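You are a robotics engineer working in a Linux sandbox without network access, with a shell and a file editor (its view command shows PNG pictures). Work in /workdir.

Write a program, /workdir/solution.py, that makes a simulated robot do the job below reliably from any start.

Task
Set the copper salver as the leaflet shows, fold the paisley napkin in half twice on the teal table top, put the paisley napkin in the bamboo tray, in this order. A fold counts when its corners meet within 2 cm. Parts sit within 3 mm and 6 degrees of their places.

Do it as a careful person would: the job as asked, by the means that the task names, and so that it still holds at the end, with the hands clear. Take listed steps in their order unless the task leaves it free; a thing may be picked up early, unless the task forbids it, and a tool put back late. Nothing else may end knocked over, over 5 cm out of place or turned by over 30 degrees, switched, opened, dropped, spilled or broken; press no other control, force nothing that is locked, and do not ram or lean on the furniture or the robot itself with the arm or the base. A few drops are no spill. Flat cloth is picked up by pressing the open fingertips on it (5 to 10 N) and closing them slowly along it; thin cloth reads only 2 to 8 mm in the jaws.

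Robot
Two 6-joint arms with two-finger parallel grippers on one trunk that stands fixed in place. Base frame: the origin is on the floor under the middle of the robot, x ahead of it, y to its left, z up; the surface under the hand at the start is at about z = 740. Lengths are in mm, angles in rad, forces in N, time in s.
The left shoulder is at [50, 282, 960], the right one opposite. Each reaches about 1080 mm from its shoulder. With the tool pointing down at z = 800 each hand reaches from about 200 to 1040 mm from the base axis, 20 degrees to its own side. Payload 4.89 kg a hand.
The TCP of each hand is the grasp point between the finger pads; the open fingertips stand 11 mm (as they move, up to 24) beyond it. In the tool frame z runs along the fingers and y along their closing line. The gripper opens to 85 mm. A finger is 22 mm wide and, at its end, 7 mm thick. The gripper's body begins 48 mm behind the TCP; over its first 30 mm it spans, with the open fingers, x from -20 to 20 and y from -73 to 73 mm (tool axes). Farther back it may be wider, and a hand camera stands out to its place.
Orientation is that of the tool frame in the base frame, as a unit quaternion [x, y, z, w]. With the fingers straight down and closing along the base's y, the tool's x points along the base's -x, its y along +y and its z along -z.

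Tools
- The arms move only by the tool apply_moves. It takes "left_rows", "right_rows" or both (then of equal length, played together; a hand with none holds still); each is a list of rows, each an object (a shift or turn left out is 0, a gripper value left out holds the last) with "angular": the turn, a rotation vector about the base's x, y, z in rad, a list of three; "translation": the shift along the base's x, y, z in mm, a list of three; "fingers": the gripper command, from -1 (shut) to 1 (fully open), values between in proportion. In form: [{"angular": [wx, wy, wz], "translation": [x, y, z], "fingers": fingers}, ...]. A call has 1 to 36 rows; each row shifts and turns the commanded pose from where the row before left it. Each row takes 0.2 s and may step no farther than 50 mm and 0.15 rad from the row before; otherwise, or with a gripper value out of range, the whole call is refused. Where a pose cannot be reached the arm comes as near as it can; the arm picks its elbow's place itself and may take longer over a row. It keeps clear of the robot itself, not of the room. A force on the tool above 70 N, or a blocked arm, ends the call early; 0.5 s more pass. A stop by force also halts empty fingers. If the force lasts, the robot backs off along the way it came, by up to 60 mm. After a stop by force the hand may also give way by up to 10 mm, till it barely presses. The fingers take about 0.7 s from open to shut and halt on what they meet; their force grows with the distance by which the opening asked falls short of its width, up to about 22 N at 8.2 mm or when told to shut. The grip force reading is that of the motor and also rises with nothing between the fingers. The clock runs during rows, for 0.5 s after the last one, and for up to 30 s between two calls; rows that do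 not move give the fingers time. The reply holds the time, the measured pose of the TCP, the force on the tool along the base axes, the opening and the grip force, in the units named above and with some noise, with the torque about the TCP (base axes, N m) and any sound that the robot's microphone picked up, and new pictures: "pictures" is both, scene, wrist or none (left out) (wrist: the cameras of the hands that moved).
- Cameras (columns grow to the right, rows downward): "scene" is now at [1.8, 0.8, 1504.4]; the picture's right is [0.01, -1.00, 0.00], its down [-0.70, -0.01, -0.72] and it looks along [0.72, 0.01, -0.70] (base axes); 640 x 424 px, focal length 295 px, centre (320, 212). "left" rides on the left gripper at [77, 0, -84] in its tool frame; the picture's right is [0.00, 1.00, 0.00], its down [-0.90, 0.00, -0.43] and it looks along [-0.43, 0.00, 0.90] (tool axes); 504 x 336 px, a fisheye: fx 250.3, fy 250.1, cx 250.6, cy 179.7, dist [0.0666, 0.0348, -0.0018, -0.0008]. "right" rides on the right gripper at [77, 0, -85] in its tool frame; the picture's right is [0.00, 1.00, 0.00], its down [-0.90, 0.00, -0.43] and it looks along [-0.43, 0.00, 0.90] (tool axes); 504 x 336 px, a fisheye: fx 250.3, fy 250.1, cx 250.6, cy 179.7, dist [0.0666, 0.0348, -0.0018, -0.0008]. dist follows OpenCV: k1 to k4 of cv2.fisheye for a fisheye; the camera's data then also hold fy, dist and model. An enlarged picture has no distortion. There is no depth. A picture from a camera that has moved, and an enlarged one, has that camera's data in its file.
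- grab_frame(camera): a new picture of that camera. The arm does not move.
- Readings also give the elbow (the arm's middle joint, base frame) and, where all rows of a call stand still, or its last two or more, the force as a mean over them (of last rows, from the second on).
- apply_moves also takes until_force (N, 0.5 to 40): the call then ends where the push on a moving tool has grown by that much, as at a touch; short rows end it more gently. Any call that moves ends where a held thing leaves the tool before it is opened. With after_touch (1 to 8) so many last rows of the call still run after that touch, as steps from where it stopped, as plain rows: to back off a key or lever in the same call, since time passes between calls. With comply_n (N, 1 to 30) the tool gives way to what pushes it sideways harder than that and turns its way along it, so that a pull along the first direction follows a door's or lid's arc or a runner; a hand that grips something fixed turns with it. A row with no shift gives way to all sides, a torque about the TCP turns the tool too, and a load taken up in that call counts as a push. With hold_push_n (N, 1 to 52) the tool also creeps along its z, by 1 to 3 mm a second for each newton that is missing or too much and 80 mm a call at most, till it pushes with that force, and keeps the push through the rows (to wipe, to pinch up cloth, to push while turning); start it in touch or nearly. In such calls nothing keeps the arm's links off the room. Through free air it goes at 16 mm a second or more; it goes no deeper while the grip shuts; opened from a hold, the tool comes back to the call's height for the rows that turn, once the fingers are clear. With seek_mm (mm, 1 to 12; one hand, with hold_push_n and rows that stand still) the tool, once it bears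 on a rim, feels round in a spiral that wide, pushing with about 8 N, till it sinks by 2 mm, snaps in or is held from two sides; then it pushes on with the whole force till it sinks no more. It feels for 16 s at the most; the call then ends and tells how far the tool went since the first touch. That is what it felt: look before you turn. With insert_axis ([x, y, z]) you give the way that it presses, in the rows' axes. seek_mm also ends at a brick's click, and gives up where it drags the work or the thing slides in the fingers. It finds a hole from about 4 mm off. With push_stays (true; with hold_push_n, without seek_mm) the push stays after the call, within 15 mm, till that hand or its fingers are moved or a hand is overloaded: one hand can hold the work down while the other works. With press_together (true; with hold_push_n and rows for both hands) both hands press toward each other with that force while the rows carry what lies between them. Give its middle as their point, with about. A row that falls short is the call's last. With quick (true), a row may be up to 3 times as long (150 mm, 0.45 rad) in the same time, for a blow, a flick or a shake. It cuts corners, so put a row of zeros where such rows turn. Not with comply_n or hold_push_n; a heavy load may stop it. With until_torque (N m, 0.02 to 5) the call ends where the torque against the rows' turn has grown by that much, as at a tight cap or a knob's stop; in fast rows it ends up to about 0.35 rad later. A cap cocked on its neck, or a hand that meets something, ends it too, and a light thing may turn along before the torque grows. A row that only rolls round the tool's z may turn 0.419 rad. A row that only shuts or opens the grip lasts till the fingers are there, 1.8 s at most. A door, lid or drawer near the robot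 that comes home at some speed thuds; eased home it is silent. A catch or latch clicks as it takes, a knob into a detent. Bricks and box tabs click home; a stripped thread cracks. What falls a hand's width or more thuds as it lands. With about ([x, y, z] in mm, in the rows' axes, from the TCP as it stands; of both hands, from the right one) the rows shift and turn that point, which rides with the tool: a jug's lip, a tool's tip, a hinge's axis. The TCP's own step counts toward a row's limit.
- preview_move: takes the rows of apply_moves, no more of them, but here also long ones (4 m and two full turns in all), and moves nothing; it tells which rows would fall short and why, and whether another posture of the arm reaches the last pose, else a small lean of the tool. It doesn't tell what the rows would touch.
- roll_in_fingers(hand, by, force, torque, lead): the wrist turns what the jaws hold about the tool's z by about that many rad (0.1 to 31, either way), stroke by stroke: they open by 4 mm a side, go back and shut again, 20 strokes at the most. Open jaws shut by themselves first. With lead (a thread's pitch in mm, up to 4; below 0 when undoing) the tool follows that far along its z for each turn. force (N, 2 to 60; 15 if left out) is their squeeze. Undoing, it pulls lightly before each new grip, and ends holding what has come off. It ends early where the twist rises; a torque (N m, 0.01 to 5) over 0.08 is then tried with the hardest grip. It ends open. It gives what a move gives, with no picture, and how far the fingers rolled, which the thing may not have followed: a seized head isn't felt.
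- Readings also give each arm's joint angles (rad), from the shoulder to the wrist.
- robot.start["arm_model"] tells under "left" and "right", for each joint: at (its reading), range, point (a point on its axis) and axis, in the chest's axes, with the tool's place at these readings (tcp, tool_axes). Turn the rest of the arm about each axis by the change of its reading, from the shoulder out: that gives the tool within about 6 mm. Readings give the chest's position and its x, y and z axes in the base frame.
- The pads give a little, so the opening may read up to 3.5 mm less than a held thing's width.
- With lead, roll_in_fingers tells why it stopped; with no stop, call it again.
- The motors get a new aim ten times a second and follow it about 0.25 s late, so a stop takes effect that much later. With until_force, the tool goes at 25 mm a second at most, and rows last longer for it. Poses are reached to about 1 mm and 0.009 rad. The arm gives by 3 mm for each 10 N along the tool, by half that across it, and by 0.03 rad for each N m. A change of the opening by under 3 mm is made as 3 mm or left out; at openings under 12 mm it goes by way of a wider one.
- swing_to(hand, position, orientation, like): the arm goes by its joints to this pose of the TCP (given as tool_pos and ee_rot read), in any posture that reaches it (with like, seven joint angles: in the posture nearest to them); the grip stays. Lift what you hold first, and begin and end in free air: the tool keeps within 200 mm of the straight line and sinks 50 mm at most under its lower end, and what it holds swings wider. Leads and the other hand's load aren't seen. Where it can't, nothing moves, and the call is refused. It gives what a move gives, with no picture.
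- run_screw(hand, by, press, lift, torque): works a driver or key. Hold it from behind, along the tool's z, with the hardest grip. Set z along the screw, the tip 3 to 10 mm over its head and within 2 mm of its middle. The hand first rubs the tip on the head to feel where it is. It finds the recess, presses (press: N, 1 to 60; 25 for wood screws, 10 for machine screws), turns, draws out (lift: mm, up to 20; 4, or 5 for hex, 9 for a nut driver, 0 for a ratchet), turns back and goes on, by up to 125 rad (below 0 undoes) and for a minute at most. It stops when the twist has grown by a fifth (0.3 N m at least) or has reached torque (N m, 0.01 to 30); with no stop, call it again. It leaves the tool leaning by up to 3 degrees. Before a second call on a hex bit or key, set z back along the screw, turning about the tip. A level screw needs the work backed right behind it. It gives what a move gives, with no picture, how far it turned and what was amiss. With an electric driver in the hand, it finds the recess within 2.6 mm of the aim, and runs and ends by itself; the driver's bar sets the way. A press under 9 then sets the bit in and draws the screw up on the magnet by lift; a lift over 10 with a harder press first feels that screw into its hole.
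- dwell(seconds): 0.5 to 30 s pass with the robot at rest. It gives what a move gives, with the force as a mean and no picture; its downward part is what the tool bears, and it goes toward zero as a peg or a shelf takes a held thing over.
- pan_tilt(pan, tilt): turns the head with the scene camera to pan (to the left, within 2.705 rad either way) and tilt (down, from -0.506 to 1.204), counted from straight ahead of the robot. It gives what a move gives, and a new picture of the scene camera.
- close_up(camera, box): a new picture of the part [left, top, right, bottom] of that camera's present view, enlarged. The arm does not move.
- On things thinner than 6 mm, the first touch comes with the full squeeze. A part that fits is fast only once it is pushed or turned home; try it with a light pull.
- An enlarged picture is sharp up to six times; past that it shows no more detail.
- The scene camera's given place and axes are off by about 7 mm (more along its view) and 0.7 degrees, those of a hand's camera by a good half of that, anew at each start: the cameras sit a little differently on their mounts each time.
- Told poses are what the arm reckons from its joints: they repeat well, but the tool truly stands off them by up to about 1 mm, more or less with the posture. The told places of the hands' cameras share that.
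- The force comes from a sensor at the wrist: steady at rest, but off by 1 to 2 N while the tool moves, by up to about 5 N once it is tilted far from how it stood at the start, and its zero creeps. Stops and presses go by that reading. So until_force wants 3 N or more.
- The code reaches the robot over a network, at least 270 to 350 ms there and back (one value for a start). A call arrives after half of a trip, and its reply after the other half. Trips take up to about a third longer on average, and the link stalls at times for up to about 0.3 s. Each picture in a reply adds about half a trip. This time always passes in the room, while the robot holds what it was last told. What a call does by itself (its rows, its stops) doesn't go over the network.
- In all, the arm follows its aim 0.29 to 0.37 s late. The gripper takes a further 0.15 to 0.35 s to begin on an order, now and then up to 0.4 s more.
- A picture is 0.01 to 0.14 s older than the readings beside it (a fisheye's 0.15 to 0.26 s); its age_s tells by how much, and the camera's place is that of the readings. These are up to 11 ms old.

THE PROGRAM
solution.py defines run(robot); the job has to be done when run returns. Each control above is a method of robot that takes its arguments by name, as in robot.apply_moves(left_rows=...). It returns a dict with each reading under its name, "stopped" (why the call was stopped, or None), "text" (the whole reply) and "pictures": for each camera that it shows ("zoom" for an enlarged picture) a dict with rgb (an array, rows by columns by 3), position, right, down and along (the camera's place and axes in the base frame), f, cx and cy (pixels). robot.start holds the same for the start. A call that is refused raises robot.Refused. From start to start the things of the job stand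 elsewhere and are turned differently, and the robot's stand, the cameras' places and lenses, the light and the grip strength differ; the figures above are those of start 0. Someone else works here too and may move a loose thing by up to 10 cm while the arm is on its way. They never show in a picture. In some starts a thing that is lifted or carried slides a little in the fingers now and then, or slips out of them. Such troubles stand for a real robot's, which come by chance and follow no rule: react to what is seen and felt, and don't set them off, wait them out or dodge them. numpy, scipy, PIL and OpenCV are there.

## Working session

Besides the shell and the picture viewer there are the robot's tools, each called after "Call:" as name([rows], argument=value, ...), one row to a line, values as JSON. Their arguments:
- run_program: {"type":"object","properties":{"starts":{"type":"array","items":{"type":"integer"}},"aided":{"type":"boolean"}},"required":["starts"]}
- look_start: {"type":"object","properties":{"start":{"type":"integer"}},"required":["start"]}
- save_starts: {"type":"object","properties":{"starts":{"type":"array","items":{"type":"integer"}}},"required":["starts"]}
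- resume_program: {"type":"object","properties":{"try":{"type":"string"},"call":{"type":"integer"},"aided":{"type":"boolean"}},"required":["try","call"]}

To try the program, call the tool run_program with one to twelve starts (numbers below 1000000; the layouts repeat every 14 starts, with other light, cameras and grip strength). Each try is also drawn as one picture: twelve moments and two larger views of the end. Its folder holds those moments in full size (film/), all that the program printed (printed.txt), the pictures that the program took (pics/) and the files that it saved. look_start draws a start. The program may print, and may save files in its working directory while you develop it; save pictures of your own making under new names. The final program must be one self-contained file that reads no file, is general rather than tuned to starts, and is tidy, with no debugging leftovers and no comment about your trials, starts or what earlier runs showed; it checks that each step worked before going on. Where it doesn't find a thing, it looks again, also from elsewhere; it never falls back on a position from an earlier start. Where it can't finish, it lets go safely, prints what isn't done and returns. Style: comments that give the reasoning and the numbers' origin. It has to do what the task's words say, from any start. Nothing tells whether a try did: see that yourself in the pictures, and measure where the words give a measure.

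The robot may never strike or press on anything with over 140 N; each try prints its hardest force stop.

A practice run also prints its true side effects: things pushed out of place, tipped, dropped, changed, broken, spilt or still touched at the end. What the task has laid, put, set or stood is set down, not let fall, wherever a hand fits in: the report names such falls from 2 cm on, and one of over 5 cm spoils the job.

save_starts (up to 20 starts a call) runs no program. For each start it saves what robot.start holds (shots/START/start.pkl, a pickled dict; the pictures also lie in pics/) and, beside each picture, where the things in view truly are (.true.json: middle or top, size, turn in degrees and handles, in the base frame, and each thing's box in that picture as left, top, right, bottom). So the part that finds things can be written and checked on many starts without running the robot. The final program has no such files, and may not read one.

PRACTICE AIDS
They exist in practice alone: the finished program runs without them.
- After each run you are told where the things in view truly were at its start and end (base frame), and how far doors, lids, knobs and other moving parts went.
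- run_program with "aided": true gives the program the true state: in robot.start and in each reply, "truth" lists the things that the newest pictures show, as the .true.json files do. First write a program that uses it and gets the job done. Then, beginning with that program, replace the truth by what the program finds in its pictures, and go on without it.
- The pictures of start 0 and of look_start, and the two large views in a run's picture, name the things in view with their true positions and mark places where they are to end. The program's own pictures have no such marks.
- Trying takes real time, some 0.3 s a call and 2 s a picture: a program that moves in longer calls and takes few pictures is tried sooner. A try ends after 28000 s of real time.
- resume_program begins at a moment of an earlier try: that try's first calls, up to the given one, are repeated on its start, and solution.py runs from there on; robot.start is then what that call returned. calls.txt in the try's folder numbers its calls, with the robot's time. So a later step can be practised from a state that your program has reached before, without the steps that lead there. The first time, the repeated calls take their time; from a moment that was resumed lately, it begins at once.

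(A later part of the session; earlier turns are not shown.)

```bash
cd /workdir; cat src/f_cloth.py
```

```text
# ---------------------------------------------------------------- the napkin: what it looks like

FLAT, HALF = 341.0, 168.0       # the napkin's side, and what a fold with its round crease leaves of it
BORDER = 19.0                   # from the hem to the blue band of the print
TRAY, TRAY_RIM, TRAY_FLOOR = 245.0, 28.0, 5.0       # the tray's side, and its heights over the table
CORNERS = np.array([[-1, 1], [-1, -1], [1, -1], [1, 1]])    # near left, near right, far right, far left


def rectangle(middle, size, yaw=0.0):
    return middle + (CORNERS * np.array(size) / 2) @ level_turn(yaw).T


def extent(corners):
    """A four-cornered outline's length from near to far, and its width."""
    return length(CORNERS.T @ corners) / 2


def is_spread(corners):
    return extent(corners).min() > (FLAT + HALF) / 2


def facing(corners):
    """An outline's yaw, as the mean over its four sides."""
    ahead, left = CORNERS.T @ corners
    return float(bearing(ahead + [left[1], -left[0]]))


def within(corners, places, margin=0.0):
    """Which places lie in a rectangular outline, widened by the margin."""
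    local = (places[..., :2] - corners.mean(0)) @ level_turn(facing(corners))
    return (abs(local) < extent(corners) / 2 + margin).all(-1)


def is_teal(rgb):
    """Teal has as much green in it as blue; the napkin's blue has far less."""
    return (coolness(rgb) > 0.1) & (rgb[..., 1] > 0.6 * rgb[..., 2] + 0.4 * rgb[..., 0])


def is_bamboo(rgb):
    return (blueness(rgb) < -0.13) & (redness(rgb) < 0.18)


def patch_with_most(mask, marks):
    """The connected part of a mask that holds most of the marks; none if that is under 80."""
    labels, _ = ndimage.label(mask)
    votes = np.bincount(labels[marks & mask], minlength=1)
    return (labels == votes.argmax()) & (votes.max() >= 80)


def cloth_points(view, grid, tray):
    """The points of a 1 mm grid that the napkin covers, and those of the blue band on its top layer.

    The napkin is the pale patch with blue on it. Glare takes half of the colour out of the teal,
    so pale is what lies less than 40 % of the way from the napkin's own cream to the teal. In
    shade cream is as yellow as bamboo, so bamboo is ruled out only where the tray is.
    """
    rgb = view.sample(grid)
    cloth = band = np.zeros(grid.shape[:2], bool)
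    if is_teal(rgb).any():
        table = np.median(rgb[is_teal(rgb)], 0)
        lit = rgb.max(-1) > 0.55 * table[1]         # unlike the black fingers
        blue = ndimage.binary_opening((blueness(rgb) > blueness(table) + 0.055) & (redness(rgb) > -0.4) & lit)
        dotted = ndimage.binary_closing(blue, iterations=6)         # the band with its cream dots
        band = patch_with_most(dotted, blue)
    if band.any():
        ground = rgb[ndimage.binary_dilation(band, iterations=5)]
        cream = np.median(ground[ground[:, 1] >= np.percentile(ground[:, 1], 85)], 0)
        pale = (redness(rgb) > 0.6 * redness(cream) + 0.4 * redness(table)) & lit
        pale &= ~(is_bamboo(rgb) & within(tray, grid, 25))
        cloth = patch_with_most(ndimage.binary_opening(ndimage.binary_closing(dotted | pale, iterations=2), iterations=2), band)
    return grid[cloth][:, :2], grid[band][:, :2]


def outermost(points, direction):
    return points[np.argsort(points @ direction)[-3:]].mean(0)


def outline_of(points, like, near, far):
    """The four corners of a patch, in the order that fits an earlier outline best. It was sought
    between two values of x; a side that is cut off there gets the length that it had before."""
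    yaw = np.radians(cv2.minAreaRect(points.astype(np.float32))[2])
    corners = np.array([outermost(points, way) for way in CORNERS @ level_turn(yaw).T])
    corners = min((np.roll(corners, count, 0) for count in range(4)),
                  key=lambda one: abs(extent(one) - extent(like)).sum() + 60 * abs(wrapped(facing(one) - facing(like))))
    for end, other in ((0, 3), (3, 0), (1, 2), (2, 1)):
        side = unit(corners[end] - corners[other])
        if (corners[end, 0] < near + 6 and side[0] < -0.7) or (corners[end, 0] > far - 6 and side[0] > 0.7):
            corners[end] = corners[other] + side * length(like[end] - like[other])
    return corners


# ---------------------------------------------------------------- the napkin: handling it

CLOTH = "right"             # the hand on the tray's side
OVERHANG = 24.0             # the cloth is stiff enough to stand out so far; at 35 mm it hangs down
GAP = 4.0                   # between the fingertips and the table's brink as they take the overhang
TILT = np.radians(60)       # of the tool from the vertical as they do; more is out of the wrist's range
APART = 132.0               # the least distance at which the two hands can work side by side
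SLACK = 14.0                # the cloth that stands up from the table to the jaws falls so far ahead


def tip_pose(side, tip, tilt, yaw=0.0):
    """The pose that has the shut fingertips at a place, pointing down and ahead by the tilt.
    The jaws close over and under the cloth, and the camera is out of the way to that side."""
    rotation = turn([0, 0, yaw]) @ turn([0, -tilt, 0]) @ pointing_down(-SIDE[side] * np.pi / 2)
    return tip - fingertip(0) * rotation[:, 2], rotation


class Napkin:
    """Folds the napkin and lays it in the tray.

    A pinch from above leaves a ruck that spoils a fold. So an edge is slid a little over the
    table's brink, taken by its faces, and laid over like a page, the rest staying on the table.
    """

    def __init__(self, rig, table, salver, middle, tray):
        self.rig, self.brink, self.salver = rig, table.near, salver
        self.corners = rectangle(middle, (FLAT, FLAT))      # the outlines as last seen
        self.tray = rectangle(tray, (TRAY, TRAY))

    # -- where things are

    def watch(self, corners, spare):
        """Bring the camera over an outline. Turned to the right, it has a wide view along x that
        is free of the fingers from 10 degrees right of the vertical to 36 degrees left of it."""
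        low, high = corners.min(0) - spare, corners.max(0) + spare
        height = max(260, (high[1] - low[1]) / 0.9)
        rotation = pointing_down(np.pi / 2)
        place = at(low + [100, 0.19 * height], TABLE + height) - rotation @ CAMERA
        self.rig.travel({CLOTH: (within_reach(CLOTH, place, rotation), rotation), "left": parked("left")}, width=OPEN)

    def measure_brink(self):
        """The x of the table's near edge, from straight above, where its front face is hidden."""
        for aside, span in ((0, 70), (-200, 150)):
            middle = np.array([self.brink, self.corners[:, 1].mean() + aside])
            self.watch(rectangle(middle, (110, 110)), 35)
            grid = level_grid(middle - [span, 60], middle + [span, 170], TABLE, 0.5)
            profile = np.median(redness(self.rig.look(CLOTH).sample(grid)), 1)
            teal = profile < np.median(profile[:20]) - 0.08
            if teal.sum() > 8 and np.median(profile[:20]) > -0.08:
                self.brink = float(grid[teal.argmax(), 0, 0])
                return
        raise Trouble("the table's edge was not seen")

    def measure_tray(self):
        for spare in (35, 35, 110, 35):
            self.watch(self.tray, spare)
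            before = self.tray.mean(0)
            grid = level_grid(before - 300, before + 300, TABLE + TRAY_RIM, 3)
            score, middle, yaw = best_rectangle(is_bamboo(self.rig.look(CLOTH).sample(grid)), grid, (TRAY, TRAY), 25)
            if score > 0.3:
                self.tray = rectangle(middle, (TRAY, TRAY), yaw)
            if score > 0.55 and length(middle - before) < 30:
                return
        raise Trouble("the tray was not found")

    def measure(self, expected):
        """Find the napkin's outline, which should be about the expected one; returns the points
        of its blue band. The floor is as pale as the napkin, and so is the leaflet, which may
        touch it as it lies at first; so the search keeps between the two."""
        near, far = self.brink + 3, self.brink + (FLAT - 6 if is_spread(expected) else 600)
        self.corners = expected
        for spare in (35, 35, 110, 35):
            self.watch(self.corners, spare)
            before = self.corners.mean(0)
            view = self.rig.look_closely(CLOTH, at(before, TABLE), extent(expected).max() * 0.6 + 2 * spare - 30)
            grid = level_grid((near, before[1] - 330), (far, before[1] + 330), TABLE + 2)
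            points, band = cloth_points(view, grid, self.tray)
            if len(points):
                self.corners = outline_of(points, expected, near, far)
                if length(self.corners.mean(0) - before) < 25 and abs(extent(self.corners) - extent(expected)).max() < 30:
                    return band
        raise Trouble("the napkin was not found in the shape that it should have")

    def far_corner(self, hand, expected, height):
        """While a hand holds the near edge up, its camera sees the far corner on its side.
        The reckoning is good to 1 cm, so what seems to lie much further off is something else."""
        view = self.rig.look_closely(hand, at(expected, TABLE), 80)
        points, _ = cloth_points(view, level_grid(expected - 70, expected + 70, TABLE + height), self.tray)
        corner = outermost(points, [1, SIDE[hand]]) if len(points) else expected
        return corner if length(corner - expected) < 30 else expected

    def lane(self, wanted, right, left):
        """The y nearest to the wanted one that leaves so much room to the tray and to the salver."""
        low = self.tray[:, 1].max() + right
        high = rectangle(self.salver.middle, 2 * SALVER_HALF, self.salver.yaw)[:, 1].min() - left
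        return float(np.clip(wanted, low, high)) if low < high else (low + high) / 2

    def squared(self, near, y):
        """The outline as it would lie square to the table, with its near edge at that x. The napkin
        is cut a degree askew; spread out, its edges matter, as both corners must overhang alike."""
        corners = self.corners - self.corners.mean(0)
        yaw = bearing(corners[3] - corners[2]) - np.pi / 2 if is_spread(corners) else facing(corners)
        corners = corners @ level_turn(yaw)
        return corners + [near - corners[:2, 0].mean(), y]

    # -- sliding

    def drag(self, aim):
        """Slide the napkin under pressing fingertips till its outline is the aim, and look.

        It clings to itself more than to the table, so folded layers go together under one open
        hand. Spread out it would wrinkle, so both hands draw it, near its sides.
        """
        rig, corners = self.rig, self.corners
        yaw, middle = facing(corners), corners.mean(0)
        swing, way = wrapped(facing(aim) - yaw), aim.mean(0) - middle
        if is_spread(corners):
            inset = OVERHANG + 25 if way[0] < 5 else FLAT / 2
            spots = {hand: (corner + level_turn(yaw) @ [inset, -25 * SIDE[hand]], yaw - SIDE[hand] * np.pi / 2)
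                     for hand, corner in zip(SIDE, corners)}
            width, push = 0, 6
        else:
            spots, width, push = {CLOTH: (middle, -swing / 2)}, OPEN, 8
        # The push is taken up at 16 mm a second, so the fingertips start only 8 mm up.
        height = TABLE + TRAY_FLOOR * within(self.tray, middle) + fingertip(width) + 8
        rig.travel({hand: (at(spot, height), pointing_down(own)) for hand, (spot, own) in spots.items()}, width=width)
        shares = np.linspace(0, 1, 3 + int(max(length(way) / 8, abs(swing) / 0.07)))
        rows = {}
        for hand, (spot, _) in spots.items():
            track = [share * way + level_turn(share * swing) @ (spot - middle) for share in shares]
            rows[hand] = [{"translation": [*step, 0], "angular": [0, 0, swing * shares[1]]}
                          for step in np.diff(track, axis=0).tolist()] + [STILL]
        problem = rig.play({hand: [STILL] * 5 for hand in spots}, hold_push_n=push) or rig.play(rows, hold_push_n=push)
        self.rise(spots, 45)
        if problem:
            raise Trouble(problem)
        self.measure(aim)

    def rise(self, hands, by):
        self.rig.move({hand: [(self.rig.place(hand) + by * UP, None)] for hand in hands}, step=15, strict=False)

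    def turn_left(self, quarters, y):
        """Turn the folded napkin so that another side faces the robot, all of it on the table."""
        self.corners = np.roll(self.corners, quarters, 0)
        self.drag(self.squared(self.brink + 12, y))

    def slide_to_brink(self, y):
        """A push of a few mm is lost in the cloth's give, so too much overhang is taken well back."""
        for _ in range(7):
            miss = self.squared(self.brink - OVERHANG, y) - self.corners
            if abs(miss[:2, 0].mean()) < 4 and abs(miss[:2, 0]).max() < 6 and abs(miss[:2, 1].mean()) < 15 \
                    and abs(miss[3, 1] - miss[0, 1]) < 12:
                return
            self.drag(self.squared(self.brink - (5 if miss[:2, 0].mean() > 4 else OVERHANG), y))
        raise Trouble("the napkin does not slide to the table's edge")

    # -- lifting

    def holds(self, hand):
        """Empty jaws shut to under 0.9 mm; one layer of the cloth reads 1.5 mm or more."""
        return 1.1 < self.rig.width(hand) < 25

    def take_edge(self, y, grips, width):
        """Slide the napkin to the brink at that y and shut the jaws over and under its overhang.
        From its outline, grips gives each hand's camera side and y. Returns the fingertips' places."""
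        rig = self.rig
        for _ in range(3):
            self.slide_to_brink(y)
            tips = {hand: (side, np.array([self.brink - GAP, own, TABLE - 1]))
                    for hand, (side, own) in grips(self.corners).items()}
            ways = {hand: [tip_pose(side, tip + [-30, 0, 90], TILT / 2), tip_pose(side, tip - [40, 0, 0], TILT)]
                    for hand, (side, tip) in tips.items()}
            rig.travel({hand: way[0] for hand, way in ways.items()}, width=width)
            rig.move({hand: way[1:] for hand, way in ways.items()}, step=30)
            rig.move({hand: [tip_pose(side, tip, TILT)] for hand, (side, tip) in tips.items()}, step=10)
            rig.jaws(tips, 0)
            if all(map(self.holds, tips)):
                return {hand: tip for hand, (_, tip) in tips.items()}
            print("Again: the jaws missed the napkin's edge")
            rig.jaws(tips, width)
            rig.move({hand: way[::-1] for hand, way in ways.items()}, step=15, strict=False)
            self.measure(self.corners)
        raise Trouble("the napkin's edge was not caught")

    def release(self, hands):
        """Open, and rise out of the cloth; Trouble if it had left the jaws before."""
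        kept = all(map(self.holds, hands))
        self.rig.jaws(hands, 50)
        self.rise(hands, 70)
        return kept

    def fold(self, y):
        """Lay the near edge on the far one, with the napkin's middle at that y."""
        first = is_spread(self.corners)
        inset = 16 if first else 22         # a finger is 22 mm wide; the strip's two hems may differ by 6 mm

        def grips(corners):
            left = corners[0, 1] - inset
            return {"left": ("left", left), "right": ("right", min(corners[1, 1] + inset, left - APART))}

        def follow(places, marks):
            """Marks are the fingertips' offsets from their places, and the share of the tilt left."""
            self.rig.move({hand: [tip_pose(hand, places[hand] + mark[:3], mark[3] * TILT) for mark in marks]
                           for hand in SIDE}, step=15, strict=False)

        tips = self.take_edge(y, grips, 55 if first else 65)
        held, far = dict(zip(SIDE, self.corners)), dict(zip(SIDE, self.corners[::-1]))
        # Up and a little back: that draws the far edge 106 mm nearer, into easy reach, and leaves
        # the lifted half taut. The strip's far corner on the right is its crease, 12 mm high.
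        follow(tips, np.array([(-10, 0, 25, 0.85), (-28, 0, 70, 0.6), (-47, 0, 125, 0.45), (23, 0, 150, 0.3)]))
        far = {hand: self.far_corner(hand, far[hand] - [106, 0], 2 if first or hand == "left" else 12) for hand in SIDE}
        # Then over and down, stopping short by the cloth in the jaws and by the slack. The hands
        # keep their distance; of the strip's corners, the left ones are the napkin's own.
        aside = np.mean([far[hand][1] - held[hand][1] for hand in (SIDE if first else ["left"])])
        ends = {hand: np.array([far[hand][0] - (tip[0] - held[hand][0]) - SLACK, tip[1], TABLE])
                for hand, tip in tips.items()}
        follow(ends, np.array([(-back, aside * (1 - back / 160), z, share)
                               for back, z, share in ((130, 135, 0.15), (70, 100, 0), (20, 45, 0), (0, 10, 0))]))
        self.release(SIDE)
        band = self.measure(np.array([far["left"] - [HALF, 0], far["right"] - [HALF, 0], far["right"], far["left"]]))
        for hand in SIDE if first else ["left"]:
            outward = level_turn(facing(self.corners)) @ [1, SIDE[hand]]
            apart = length(outermost(band, outward) + BORDER * outward - far[hand])
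            if apart > 20 + 5:      # the task's 2 cm, and this measurement's error
                raise Trouble(f"the fold's corners lie {apart:.0f} mm apart")

    def fold_once(self):
        self.measure_brink()
        self.measure_tray()
        self.measure(self.corners)
        # The strip's corners will sweep 20 mm past its ends as it is turned.
        self.fold(self.lane(self.corners[:, 1].mean(), FLAT / 2 + 45, FLAT / 2 + 45))

    def fold_again(self):
        y = self.lane(self.corners[:, 1].mean(), FLAT / 2 + 45, FLAT / 2 + 45)
        self.turn_left(1, y)
        # Near the robot's middle both arms reach; each camera stands out 100 mm to the side.
        self.fold(self.lane(np.clip(y, -120, -20), HALF / 2 + 100, HALF / 2 + 100))

    def lay_in_tray(self):
        """Held by its open edge, the corners cannot shift. Hanging free it would fan out, so it
        is drawn low, round to the right and over the tray's left rim, with its crease trailing."""
        self.measure_tray()
        y = self.lane(self.corners[:, 1].mean(), HALF / 2 + 130, HALF / 2 + 50)
        self.turn_left(2, y)
        tip = self.take_edge(y, lambda corners: {CLOTH: ("left", corners[:2, 1].mean())}, 75)[CLOTH]
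        yaw = facing(self.tray) + np.pi / 2
        end = self.tray.mean(0) - 57 * heading(yaw)     # the hem falls 30 mm beyond the fingertips
        marks = [(tip + [-10, 0, 25], 0.9, 0), (tip + [10, 0, 110], 0.7, 0.1)]
        marks += [(at(end + back * heading(yaw), TABLE + z), share, yaw)
                  for back, z, share in ((230, 110, 0.5), (150, 80, 0.5), (40, 69, 0.3), (0, TRAY_FLOOR + 14, 0))]
        self.rig.move({CLOTH: [tip_pose("left", place, share * TILT, own) for place, share, own in marks]},
                      step=15, strict=False)
        self.release([CLOTH])
        self.measure(rectangle(self.tray.mean(0), extent(self.corners), yaw))
        self.measure_tray()
        if not within(self.tray, self.corners, 0).all():
            raise Trouble("the napkin does not lie wholly in the tray")
```

```bash
cd /workdir; cat src/d_rig.py; cat src/z_run.py; cat dev/dbg.py dev/x4.py dev/x4run.py dev/var.py
```

```text
# ---------------------------------------------------------------- the robot

SIDE = {"left": 1, "right": -1}
OPEN = 85.0
CLEAR = TABLE + 140         # TCP height from which the fingertips pass 20 mm over a seated glass
CAMERA = np.array([77.0, 0.0, -84.0])       # a hand camera's place in the tool frame
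STILL = {"translation": [0, 0, 0]}


def arm_plane(hand, place, rotation):
    """Bearing of the plane in which the arm bends, and the wrist's place in that plane.

    The numbers are those of robot.start["arm_model"]: the arm turns about an upright axis at
    (60, +-420), its shoulder is 960 up, and the wrist, 242 behind the TCP, is 134 to the side.
    """
    wrist = place - 242 * rotation[..., 2] - np.array([60, 420 * SIDE[hand], 960])
    spread = np.maximum(length(wrist[..., :2]), 135)
    angle = bearing(wrist) + SIDE[hand] * np.arcsin(134 / spread)
    return angle, np.stack([np.sqrt(spread ** 2 - 134 ** 2), wrist[..., 2]], -1)


def roll_of(hand, place, rotation):
    """The wrist's roll: the tool's yaw, counted from the arm's plane."""
    x, z = -rotation[..., 0], -rotation[..., 2]
    level = x[..., :2] - z[..., :2] * (x[..., 2] / (1 + z[..., 2]))[..., None]     # lean taken out
    return wrapped(bearing(level) - arm_plane(hand, place, rotation)[0])


def reachable(hand, place, rotation):
    """Upper arm and forearm make 817 mm, and a last link of 100 mm stands square to the tool.
    12 mm of the stretch and 0.2 rad of the roll's 3.05 are kept in reserve."""
    angle, wrist = arm_plane(hand, place, rotation)
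    outward = (rotation[..., :2, 2] * heading(angle)).sum(-1)
    link = unit(np.stack(np.broadcast_arrays(-rotation[..., 2, 2], outward), -1))
    return (length(wrist - 100 * link) < 805) & (abs(roll_of(hand, place, rotation)) < 2.85)


def within_reach(hand, place, rotation):
    """The place, drawn level towards the arm as far as is needed to reach it."""
    inward = at(unit(np.array([60, 420 * SIDE[hand]]) - place[:2]), 0)
    places = place + np.arange(0, 400, 5)[:, None] * inward
    return places[reachable(hand, places, rotation).argmax()]


def parked(hand):
    """In front of the table and to the side, where the arm hides nothing from the other cameras."""
    return np.array([480.0, 520 * SIDE[hand], 1000]), pointing_down()


def fingertip(width):
    """How far the fingertips stand beyond the TCP; they swing on an arc (measured by touch)."""
    return float(np.interp(width, [0, 30, 40, 50, 60, 72, 85], [25, 24.5, 23.5, 22, 20.5, 17, 11]))


def gripper_points(width):
    """Points on the outside of the gripper, in the tool frame: pads, links, body and camera."""
    half, tip = width / 2, fingertip(width)
    rows = [(11, half, tip), (11, half + 8, tip), (11, half + 11, tip - 20), (14, half + 20, tip - 36),
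            (18, half + 30, tip - 50), (20, max(half + 30, 62), -48), (20, 74, -62), (38, 0, -62)]
    points = [(x * i, y * j, z) for x, y, z in rows for i in (-1, 0, 1) for j in (-1, 1)]
    points += [(x, y, z) for x, z in ((60, -64), (80, -64), (102, -76), (-58, -70)) for y in (-25, 0, 25)]
    return np.array(points, float)


class Rig:
    """The robot's controls, in terms of poses to go to and places to look at."""

    def __init__(self, robot):
        self.robot = robot
        self.now = robot.start
        self.error = {hand: np.zeros(6) for hand in SIDE}
        self.mount = {hand: (robot.start["pictures"][hand], self.place(hand), self.rotation(hand))
                      for hand in SIDE}

    def place(self, hand):
        return np.array(self.now[hand + "_tool_pos"], float)

    def rotation(self, hand):
        return Rotation.from_quat(self.now[hand + "_ee_rot"]).as_matrix()

    def width(self, hand):
        return self.now[hand + "_width"]

    def play(self, rows, **options):
        """Play rows for one hand or both, 36 to a call; returns why they were stopped, if so."""
        count = max(map(len, rows.values()))
        rows = {hand + "_rows": own + [STILL] * (count - len(own)) for hand, own in rows.items()}
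        for first in range(0, count, 36):
            try:
                self.now = self.robot.apply_moves(**{name: own[first:first + 36] for name, own in rows.items()},
                                                  **options)
            except self.robot.Refused as reason:
                raise Trouble(f"a move was refused: {reason}")
            if self.now["stopped"]:
                break
        return self.now["stopped"]

    def legs(self, hand, poses):
        """From the present pose through the given (place, rotation) ones, each as place, lean and
        yaw; None keeps a value. The yaw is counted so that the wrist stays within its range."""
        place, rotation = self.place(hand), self.rotation(hand)
        legs = []
        for new_place, new_rotation in [(None, None), *poses]:
            place = place if new_place is None else np.array(new_place, float)
            rotation = rotation if new_rotation is None else new_rotation
            yaw = arm_plane(hand, place, rotation)[0] + roll_of(hand, place, rotation)
            legs.append([*place, *lean_of(-rotation[:, 2]), yaw])
        return np.array(legs)

    def move(self, ways, step=40.0, width=None, strict=True):
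        """Take each hand named in ways through its poses, both in step, at most so many mm a row.
        Says whether they got there; if strict, a stop or an end off the mark is Trouble."""
        legs = {hand: self.legs(hand, poses) for hand, poses in ways.items()}
        changes = [np.diff(own, axis=0) for own in legs.values()]
        needs = [np.maximum(length(one[:, :3]) / step, (length(one[:, 3:6]) + abs(one[:, 6])) / 0.14) for one in changes]
        counts = np.ceil(np.max(needs, 0) + 1e-6).astype(int)
        rows = {}
        for hand, own in legs.items():
            track = np.vstack([own[:1]] + [np.linspace(a, b, n + 1)[1:] for a, b, n in zip(own, own[1:], counts)])
            turns = [turn(one[3:6]) @ pointing_down(one[6]) for one in track]
            rows[hand] = [{"translation": offset.tolist(), "angular": turn_between(a, b).tolist()}
                          for offset, a, b in zip(np.diff(track[:, :3], axis=0), turns, turns[1:])] + [STILL]
            if width is not None:
                rows[hand][0]["fingers"] = width / OPEN * 2 - 1
        problem = self.play(rows)
        for hand, own in legs.items():
            miss = self.legs(hand, [])[0] - own[-1]
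            if not problem and (length(miss[:3]) > 5 or length(miss[3:]) > 0.06):
                problem = f"the {hand} hand ended {length(miss[:3]):.0f} mm off its aim"
        if problem and (strict or self.now["stopped"]):
            raise Trouble(problem)
        return not problem

    def go(self, hand, place=None, rotation=None, **options):
        return self.move({hand: [(place, rotation)]}, **options)

    def travel(self, aims, width=None):
        """Empty hands to these (place, rotation) poses, by way of a height clear of everything."""
        for strict in (False, True):    # a pose on the way may be out of reach and leave the end short
            ways = {}
            for hand, (place, rotation) in aims.items():
                here = self.place(hand)
                ways[hand] = [(at(here, max(here[2], CLEAR)), None), (at(place, max(place[2], CLEAR)), rotation),
                              (place, None)]
            if self.move(ways, width=width, strict=strict):
                return

    def sink(self, hand, depth, step, force):
        """Straight down, ending at a touch; says whether something ended it early."""
        count = max(1, int(np.ceil(depth / step)))
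        return bool(self.play({hand: [{"translation": [0, 0, -depth / count]}] * count}, until_force=force))

    def jaws(self, hands, width):
        """The fingers need up to 0.75 s to begin and 0.7 s for their whole stroke."""
        self.play({hand: [{"fingers": width / OPEN * 2 - 1}] + [STILL] * 3 for hand in hands})

    def park(self, hands=tuple(SIDE)):
        self.travel({hand: parked(hand) for hand in hands})

    def look(self, camera):
        picture = self.robot.grab_frame(camera=camera)["pictures"][camera]
        return self.view_of(camera, picture)

    def view_of(self, camera, picture):
        return View(picture) if camera == "scene" else View(picture, self.rotation(camera), self.error[camera])

    def look_closely(self, hand, place, radius):
        """An enlarged picture of a ball of this radius, from a hand's camera."""
        picture, old_place, old_rotation = self.mount[hand]
        back = old_rotation @ self.rotation(hand).T         # the camera rides on the tool
        view = View(picture, old_rotation, self.error[hand])
        spot = old_place + back @ (place - self.place(hand))
        size = np.array(view.rgb.shape[1::-1])
        half = np.clip(view.focal[0] * radius / length(spot - view.eye), 42, size.min() / 2)
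        middle = np.clip(view.pixel(spot), half, size - half)
        box = [int(edge) for edge in (*(middle - half), *(middle + half))]
        return self.view_of(hand, self.robot.close_up(camera=hand, box=box)["pictures"]["zoom"])

    def calibrate(self, hand, middle):
        """Find a hand camera's mounting error over the napkin's print.

        The error is some 4 mm, more than the rings' play. To tell a shift from a turn the same
        patch must be seen in different parts of the picture, from different heights and yaws.
        """
        views = []
        for yaw, height, ahead, aside in ((0, 170, -20, 0), (0, 150, -10, -100), (0, 150, 50, 0),
                                          (0, 150, -10, 100), (0, 260, -60, 0), (0, 100, -10, 0),
                                          (1.3, 130, -10, 0), (2.5, 140, -10, 0)):
            yaw *= -SIDE[hand]
            place = at(middle + ahead * heading(yaw) + aside * heading(yaw + np.pi / 2), TABLE + height)
            self.go(hand, within_reach(hand, place, pointing_down(yaw)), pointing_down(yaw), width=OPEN)
            views.append(self.look(hand))
        self.error[hand] = mounting_error(views, middle, 110)


# ---------------------------------------------------------------- the job

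@dataclass
class Table:
    near: float         # x of the edge towards the robot
    left: float         # y of the edge on the robot's left


def first_look(rig):
    """The table, the salver and the napkin's middle, to some 2 cm, from the head camera."""
    view = rig.look("scene")
    grid = level_grid((400, -1100), (1400, 1000), TABLE, 4)
    rgb = view.sample(grid)
    teal = ndimage.binary_opening(is_teal(rgb), iterations=2)
    labels, count = ndimage.label(teal)
    if not count:
        raise Trouble("the teal table was not seen")
    top = labels == 1 + np.argmax(np.bincount(labels.ravel())[1:])
    hull = cv2.convexHull(np.argwhere(top)[:, ::-1].astype(np.int32))
    top = cv2.fillConvexPoly(np.zeros(top.shape, np.uint8), hull, 1) > 0
    # The table's front face, 30 mm of teal under the edge, looks like 25 mm more of the top.
    table = Table(np.percentile(grid[top][:, 0], 0.5) + 22, np.percentile(grid[top][:, 1], 99.7))
    score, middle, yaw = best_rectangle(is_copper(rgb) & top, grid, 2 * SALVER_HALF)
    if score < 0.3:
        raise Trouble("the salver was not seen")
    grey = np.log(rgb.mean(-1) + 20)
    busy = ndimage.uniform_filter(abs(grey - ndimage.uniform_filter(grey, 3)), 3) > 0.03
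    print_score, napkin, _ = best_rectangle(busy & top & ~teal, grid, (343, 343), 60)
    if print_score < 0.2:
        raise Trouble("the napkin was not seen")
    tray_score, tray, _ = best_rectangle(top & ~teal & (grid[..., 1] < napkin[1] - FLAT / 2), grid, (TRAY, TRAY))
    if tray_score < 0.3:
        raise Trouble("the tray was not seen")
    return table, Salver(middle, yaw), napkin, tray


def run(robot):
    rig = Rig(robot)
    rig.park()
    table, salver, napkin, tray = first_look(rig)
    rig.calibrate(TEA, napkin + [-75, 70])
    tea = TeaSet(rig, table, salver)
    tea.set_all()
    rig.park()


# ===== development wrapper (not part of the final program)
import pickle, sys, time, traceback
LOG=[]; TXT=[]; TRUTH={}
def D(*a): TXT.append(' '.join(np.array2string(np.asarray(x,float),precision=2,suppress_small=True) if isinstance(x,(np.ndarray,float)) else str(x) for x in a))
_print=print
def print(*a): _print(*a); D('PRINT',*a)
class Spy:
    def __init__(s,r): s.r=r; s.start=r.start; s.Refused=r.Refused; s.n=0; s.state=r.start
    def __getattr__(s,name):
        def call(**k):
            r=getattr(s.r,name)(**k); s.n+=1
            if 'left_tool_pos' in r: s.state=r
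            if r.get('truth'): TRUTH['t']=r['truth']
            st=[f.name for f in traceback.extract_stack()[:-1] if f.name not in('<lambda>','call','look','look_closely','<module>','run','_run','run_path','_run_code','_run_module_code','_run_module_as_main')]
            if r.get('stopped') and 'until_force' not in k: D(s.n,'STOP',r['stopped'][:90],'/'.join(st))
            for c,p in r['pictures'].items():
                cam=k.get('camera',c); rig=TRUTH.get('rig')
                LOG.append(dict(tag='%d %s'%(s.n,'/'.join(st[-2:])),n=s.n,cam=cam,pic=p,err=None if rig is None or cam=='scene' else rig.error[cam],truth=r.get('truth'),state={a:b for a,b in s.state.items() if a not in('pictures','text','arm_model','truth')}))
            TRUTH['n']=s.n
            return r
        return call
_NM={'sugar pot':POT,'sugar pot lid':LID,'glass holder':HOLDER,'guest glass':GLASS}
def true_part(part):
    best=None
    for t in TRUTH.get('t') or []:
        if _NM.get(t['name']) is part.kind:
            p=np.array(t['centre'])+[0,0,part.kind.rim-part.kind.top/2]; a=np.radians(t['yaw'])
            if part.kind is HOLDER: p[:2]-=9.3*heading(a)
            if best is None or length(p-part.place)<length(best[0]-part.place): best=(p,a,t['tilt'])
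    return best
def spy_fit(name):
    f=globals()[name]
    def g(*a,**k):
        t0=time.process_time(); sc,o=f(*a,**k); who=sys._getframe(1).f_code.co_name
        if isinstance(o,Salver):
            t=[t for t in TRUTH.get('t') or [] if t['name']=='copper salver']
            D(TRUTH['n'],name,who,sc,o.middle,float(np.degrees(o.yaw)),*(['ERR',o.middle-t[0]['centre'][:2]] if t else []))
        else:
            t=true_part(o); D(TRUTH['n'],name,who,o.kind.name,sc,o.place,'tilt',float(np.degrees(o.tilt)),*(['ERR',o.place-t[0],t[2]] if t else []),'cpu %.1f'%(time.process_time()-t0))
        return sc,o
    globals()[name]=g
for _n in('fit_standing','fit_leaning','fit_held','fit_salver'): spy_fit(_n)
def spy_method(cls,name,after):
    f=getattr(cls,name)
    def g(self,*a,**k):
        r=f(self,*a,**k); after(self,r,*a); return r
    g.__name__=name; setattr(cls,name,g)
spy_method(Rig,'__init__',lambda s,r,*a:TRUTH.update(rig=s))
spy_method(Rig,'calibrate',lambda s,r,h,*a:D('calib',h,s.error[h]*[1,1,1,1e3,1e3,1e3]))
spy_method(TeaSet,'survey',lambda s,r:D(TRUTH['n'],'survey',*[x for p in s.loose for x in (p.kind.name,p.place[:2],None if p.handle is None else int(np.degrees(bearing(p.handle))))]))
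spy_method(TeaSet,'plan_grip',lambda s,r,*a:D(TRUTH['n'],'grip',*[np.array([bearing(-R[:,0]),np.arccos(min(1,-R[2,2]))]) for R in r]))
spy_method(TeaSet,'plan_carry',lambda s,r,p,*a:D(TRUTH['n'],'carry',*[int(q[2]-p.kind.grip-TABLE) for q,_ in r[::3]]))
spy_method(TeaSet,'align',lambda s,r,p,g,n:D(TRUTH['n'],'aligned',p.foot-g.foot,n))
spy_method(TeaSet,'lower',lambda s,r,p,g,*a:D(TRUTH['n'],'lower',r,p.foot-g.foot,bool(s.rig.now['stopped'])))
_run=run
def run(robot):
    try: _run(Spy(robot))
    finally:
        pickle.dump(LOG,open('log.pkl','wb')); open('dbg.txt','w').write('\n'.join(TXT)+'\n')

STARTS={545.4:0,626.3:1,693.0:2,544.4:3,674.4:4,684.9:5,595.9:6,395.5:7,631.7:8,720.2:9,683.9:10,652.7:11,576.5:12,512.9:13}
def I(x): return str(np.round(x).astype(int).tolist()).replace(' ','')
def tnap():
    for t in TRUTH.get('t') or []:
        if t['name']=='paisley napkin': return t
def _meas(s,r,*a):
    t=tnap(); o=[s.brink,0]
    D(TRUTH['n'],'seen',I(s.corners-o),*(['T',I(np.array(t['own_corners'])[:,:2]-o),'top',int(t['top_z']-740)] if t else []))
    if sys._getframe(2).f_code.co_name=='fold': D('   top',*[I(outermost(r,w)+BORDER*w-o) for w in (level_turn(facing(s.corners))@[1,k] for k in (1,-1))])
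    if t and t['lies_open']<.7 and sys._getframe(3).f_code.co_name!='slide_to_brink':
        C=np.array(t['own_corners']); D('   d03',I((C[0]-C[3])[:2]),'d12',I((C[1]-C[2])[:2]),*(['d32',I((C[3]-C[2])[:2]),'MAX %.0f'%max(length(a-c) for a in C for c in C)] if t['lies_open']<.4 else []))
spy_method(Napkin,'measure',_meas)
def _far(s,r,h,e,z):
    t=tnap(); o=[s.brink,0]
    D(TRUTH['n'],'far',h[0],I(r-o),'exp',I(r-e),*(['T',I(np.array(t['own_corners'])[:,:2]-o)] if t and h=='right' else []),s.rig.width(h))
spy_method(Napkin,'far_corner',_far)
spy_method(Napkin,'measure_brink',lambda s,r:D('brink',s.brink))
def _tray(s,r):
    t=[t for t in TRUTH.get('t') or [] if t['name']=='guest basket']
    D('tray',I(s.tray.mean(0)),*(['err',I(s.tray.mean(0)-t[0]['top'][:2]),int((np.degrees(facing(s.tray))-t[0]['yaw']+45)%90-45)] if t else []))
spy_method(Napkin,'measure_tray',_tray)
spy_method(Napkin,'take_edge',lambda s,r,*a:D(TRUTH['n'],'scoop',[s.rig.width(h) for h in r]))
def hide(rig):
    rig.robot.pan_tilt(pan=2.5,tilt=-0.4)
    rig.move({h:[(at(rig.place(h),max(950,rig.place(h)[2])),None),(np.array([250,650*SIDE[h],950]),pointing_down(SIDE[h]*1.5))] for h in SIDE},step=45,strict=False)
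def _run(robot):
    rig=Rig(robot); n=STARTS.get(robot.start['left_tool_pos'][0]); V=VAR.get(n,{}); D('variant',n,V); globals().update(V)
    try:
        rig.park(); table,salver,napkin,tray=first_look(rig)
        rig.calibrate('left',napkin+[-75,70]); rig.park(['left']); rig.calibrate('right',napkin+[-75,-70])
        N=Napkin(rig,table,salver,napkin,tray); N.fold_once(); N.fold_again(); N.lay_in_tray()
    except Trouble as t: print('TROUBLE',t)
    hide(rig)
VAR={}
```

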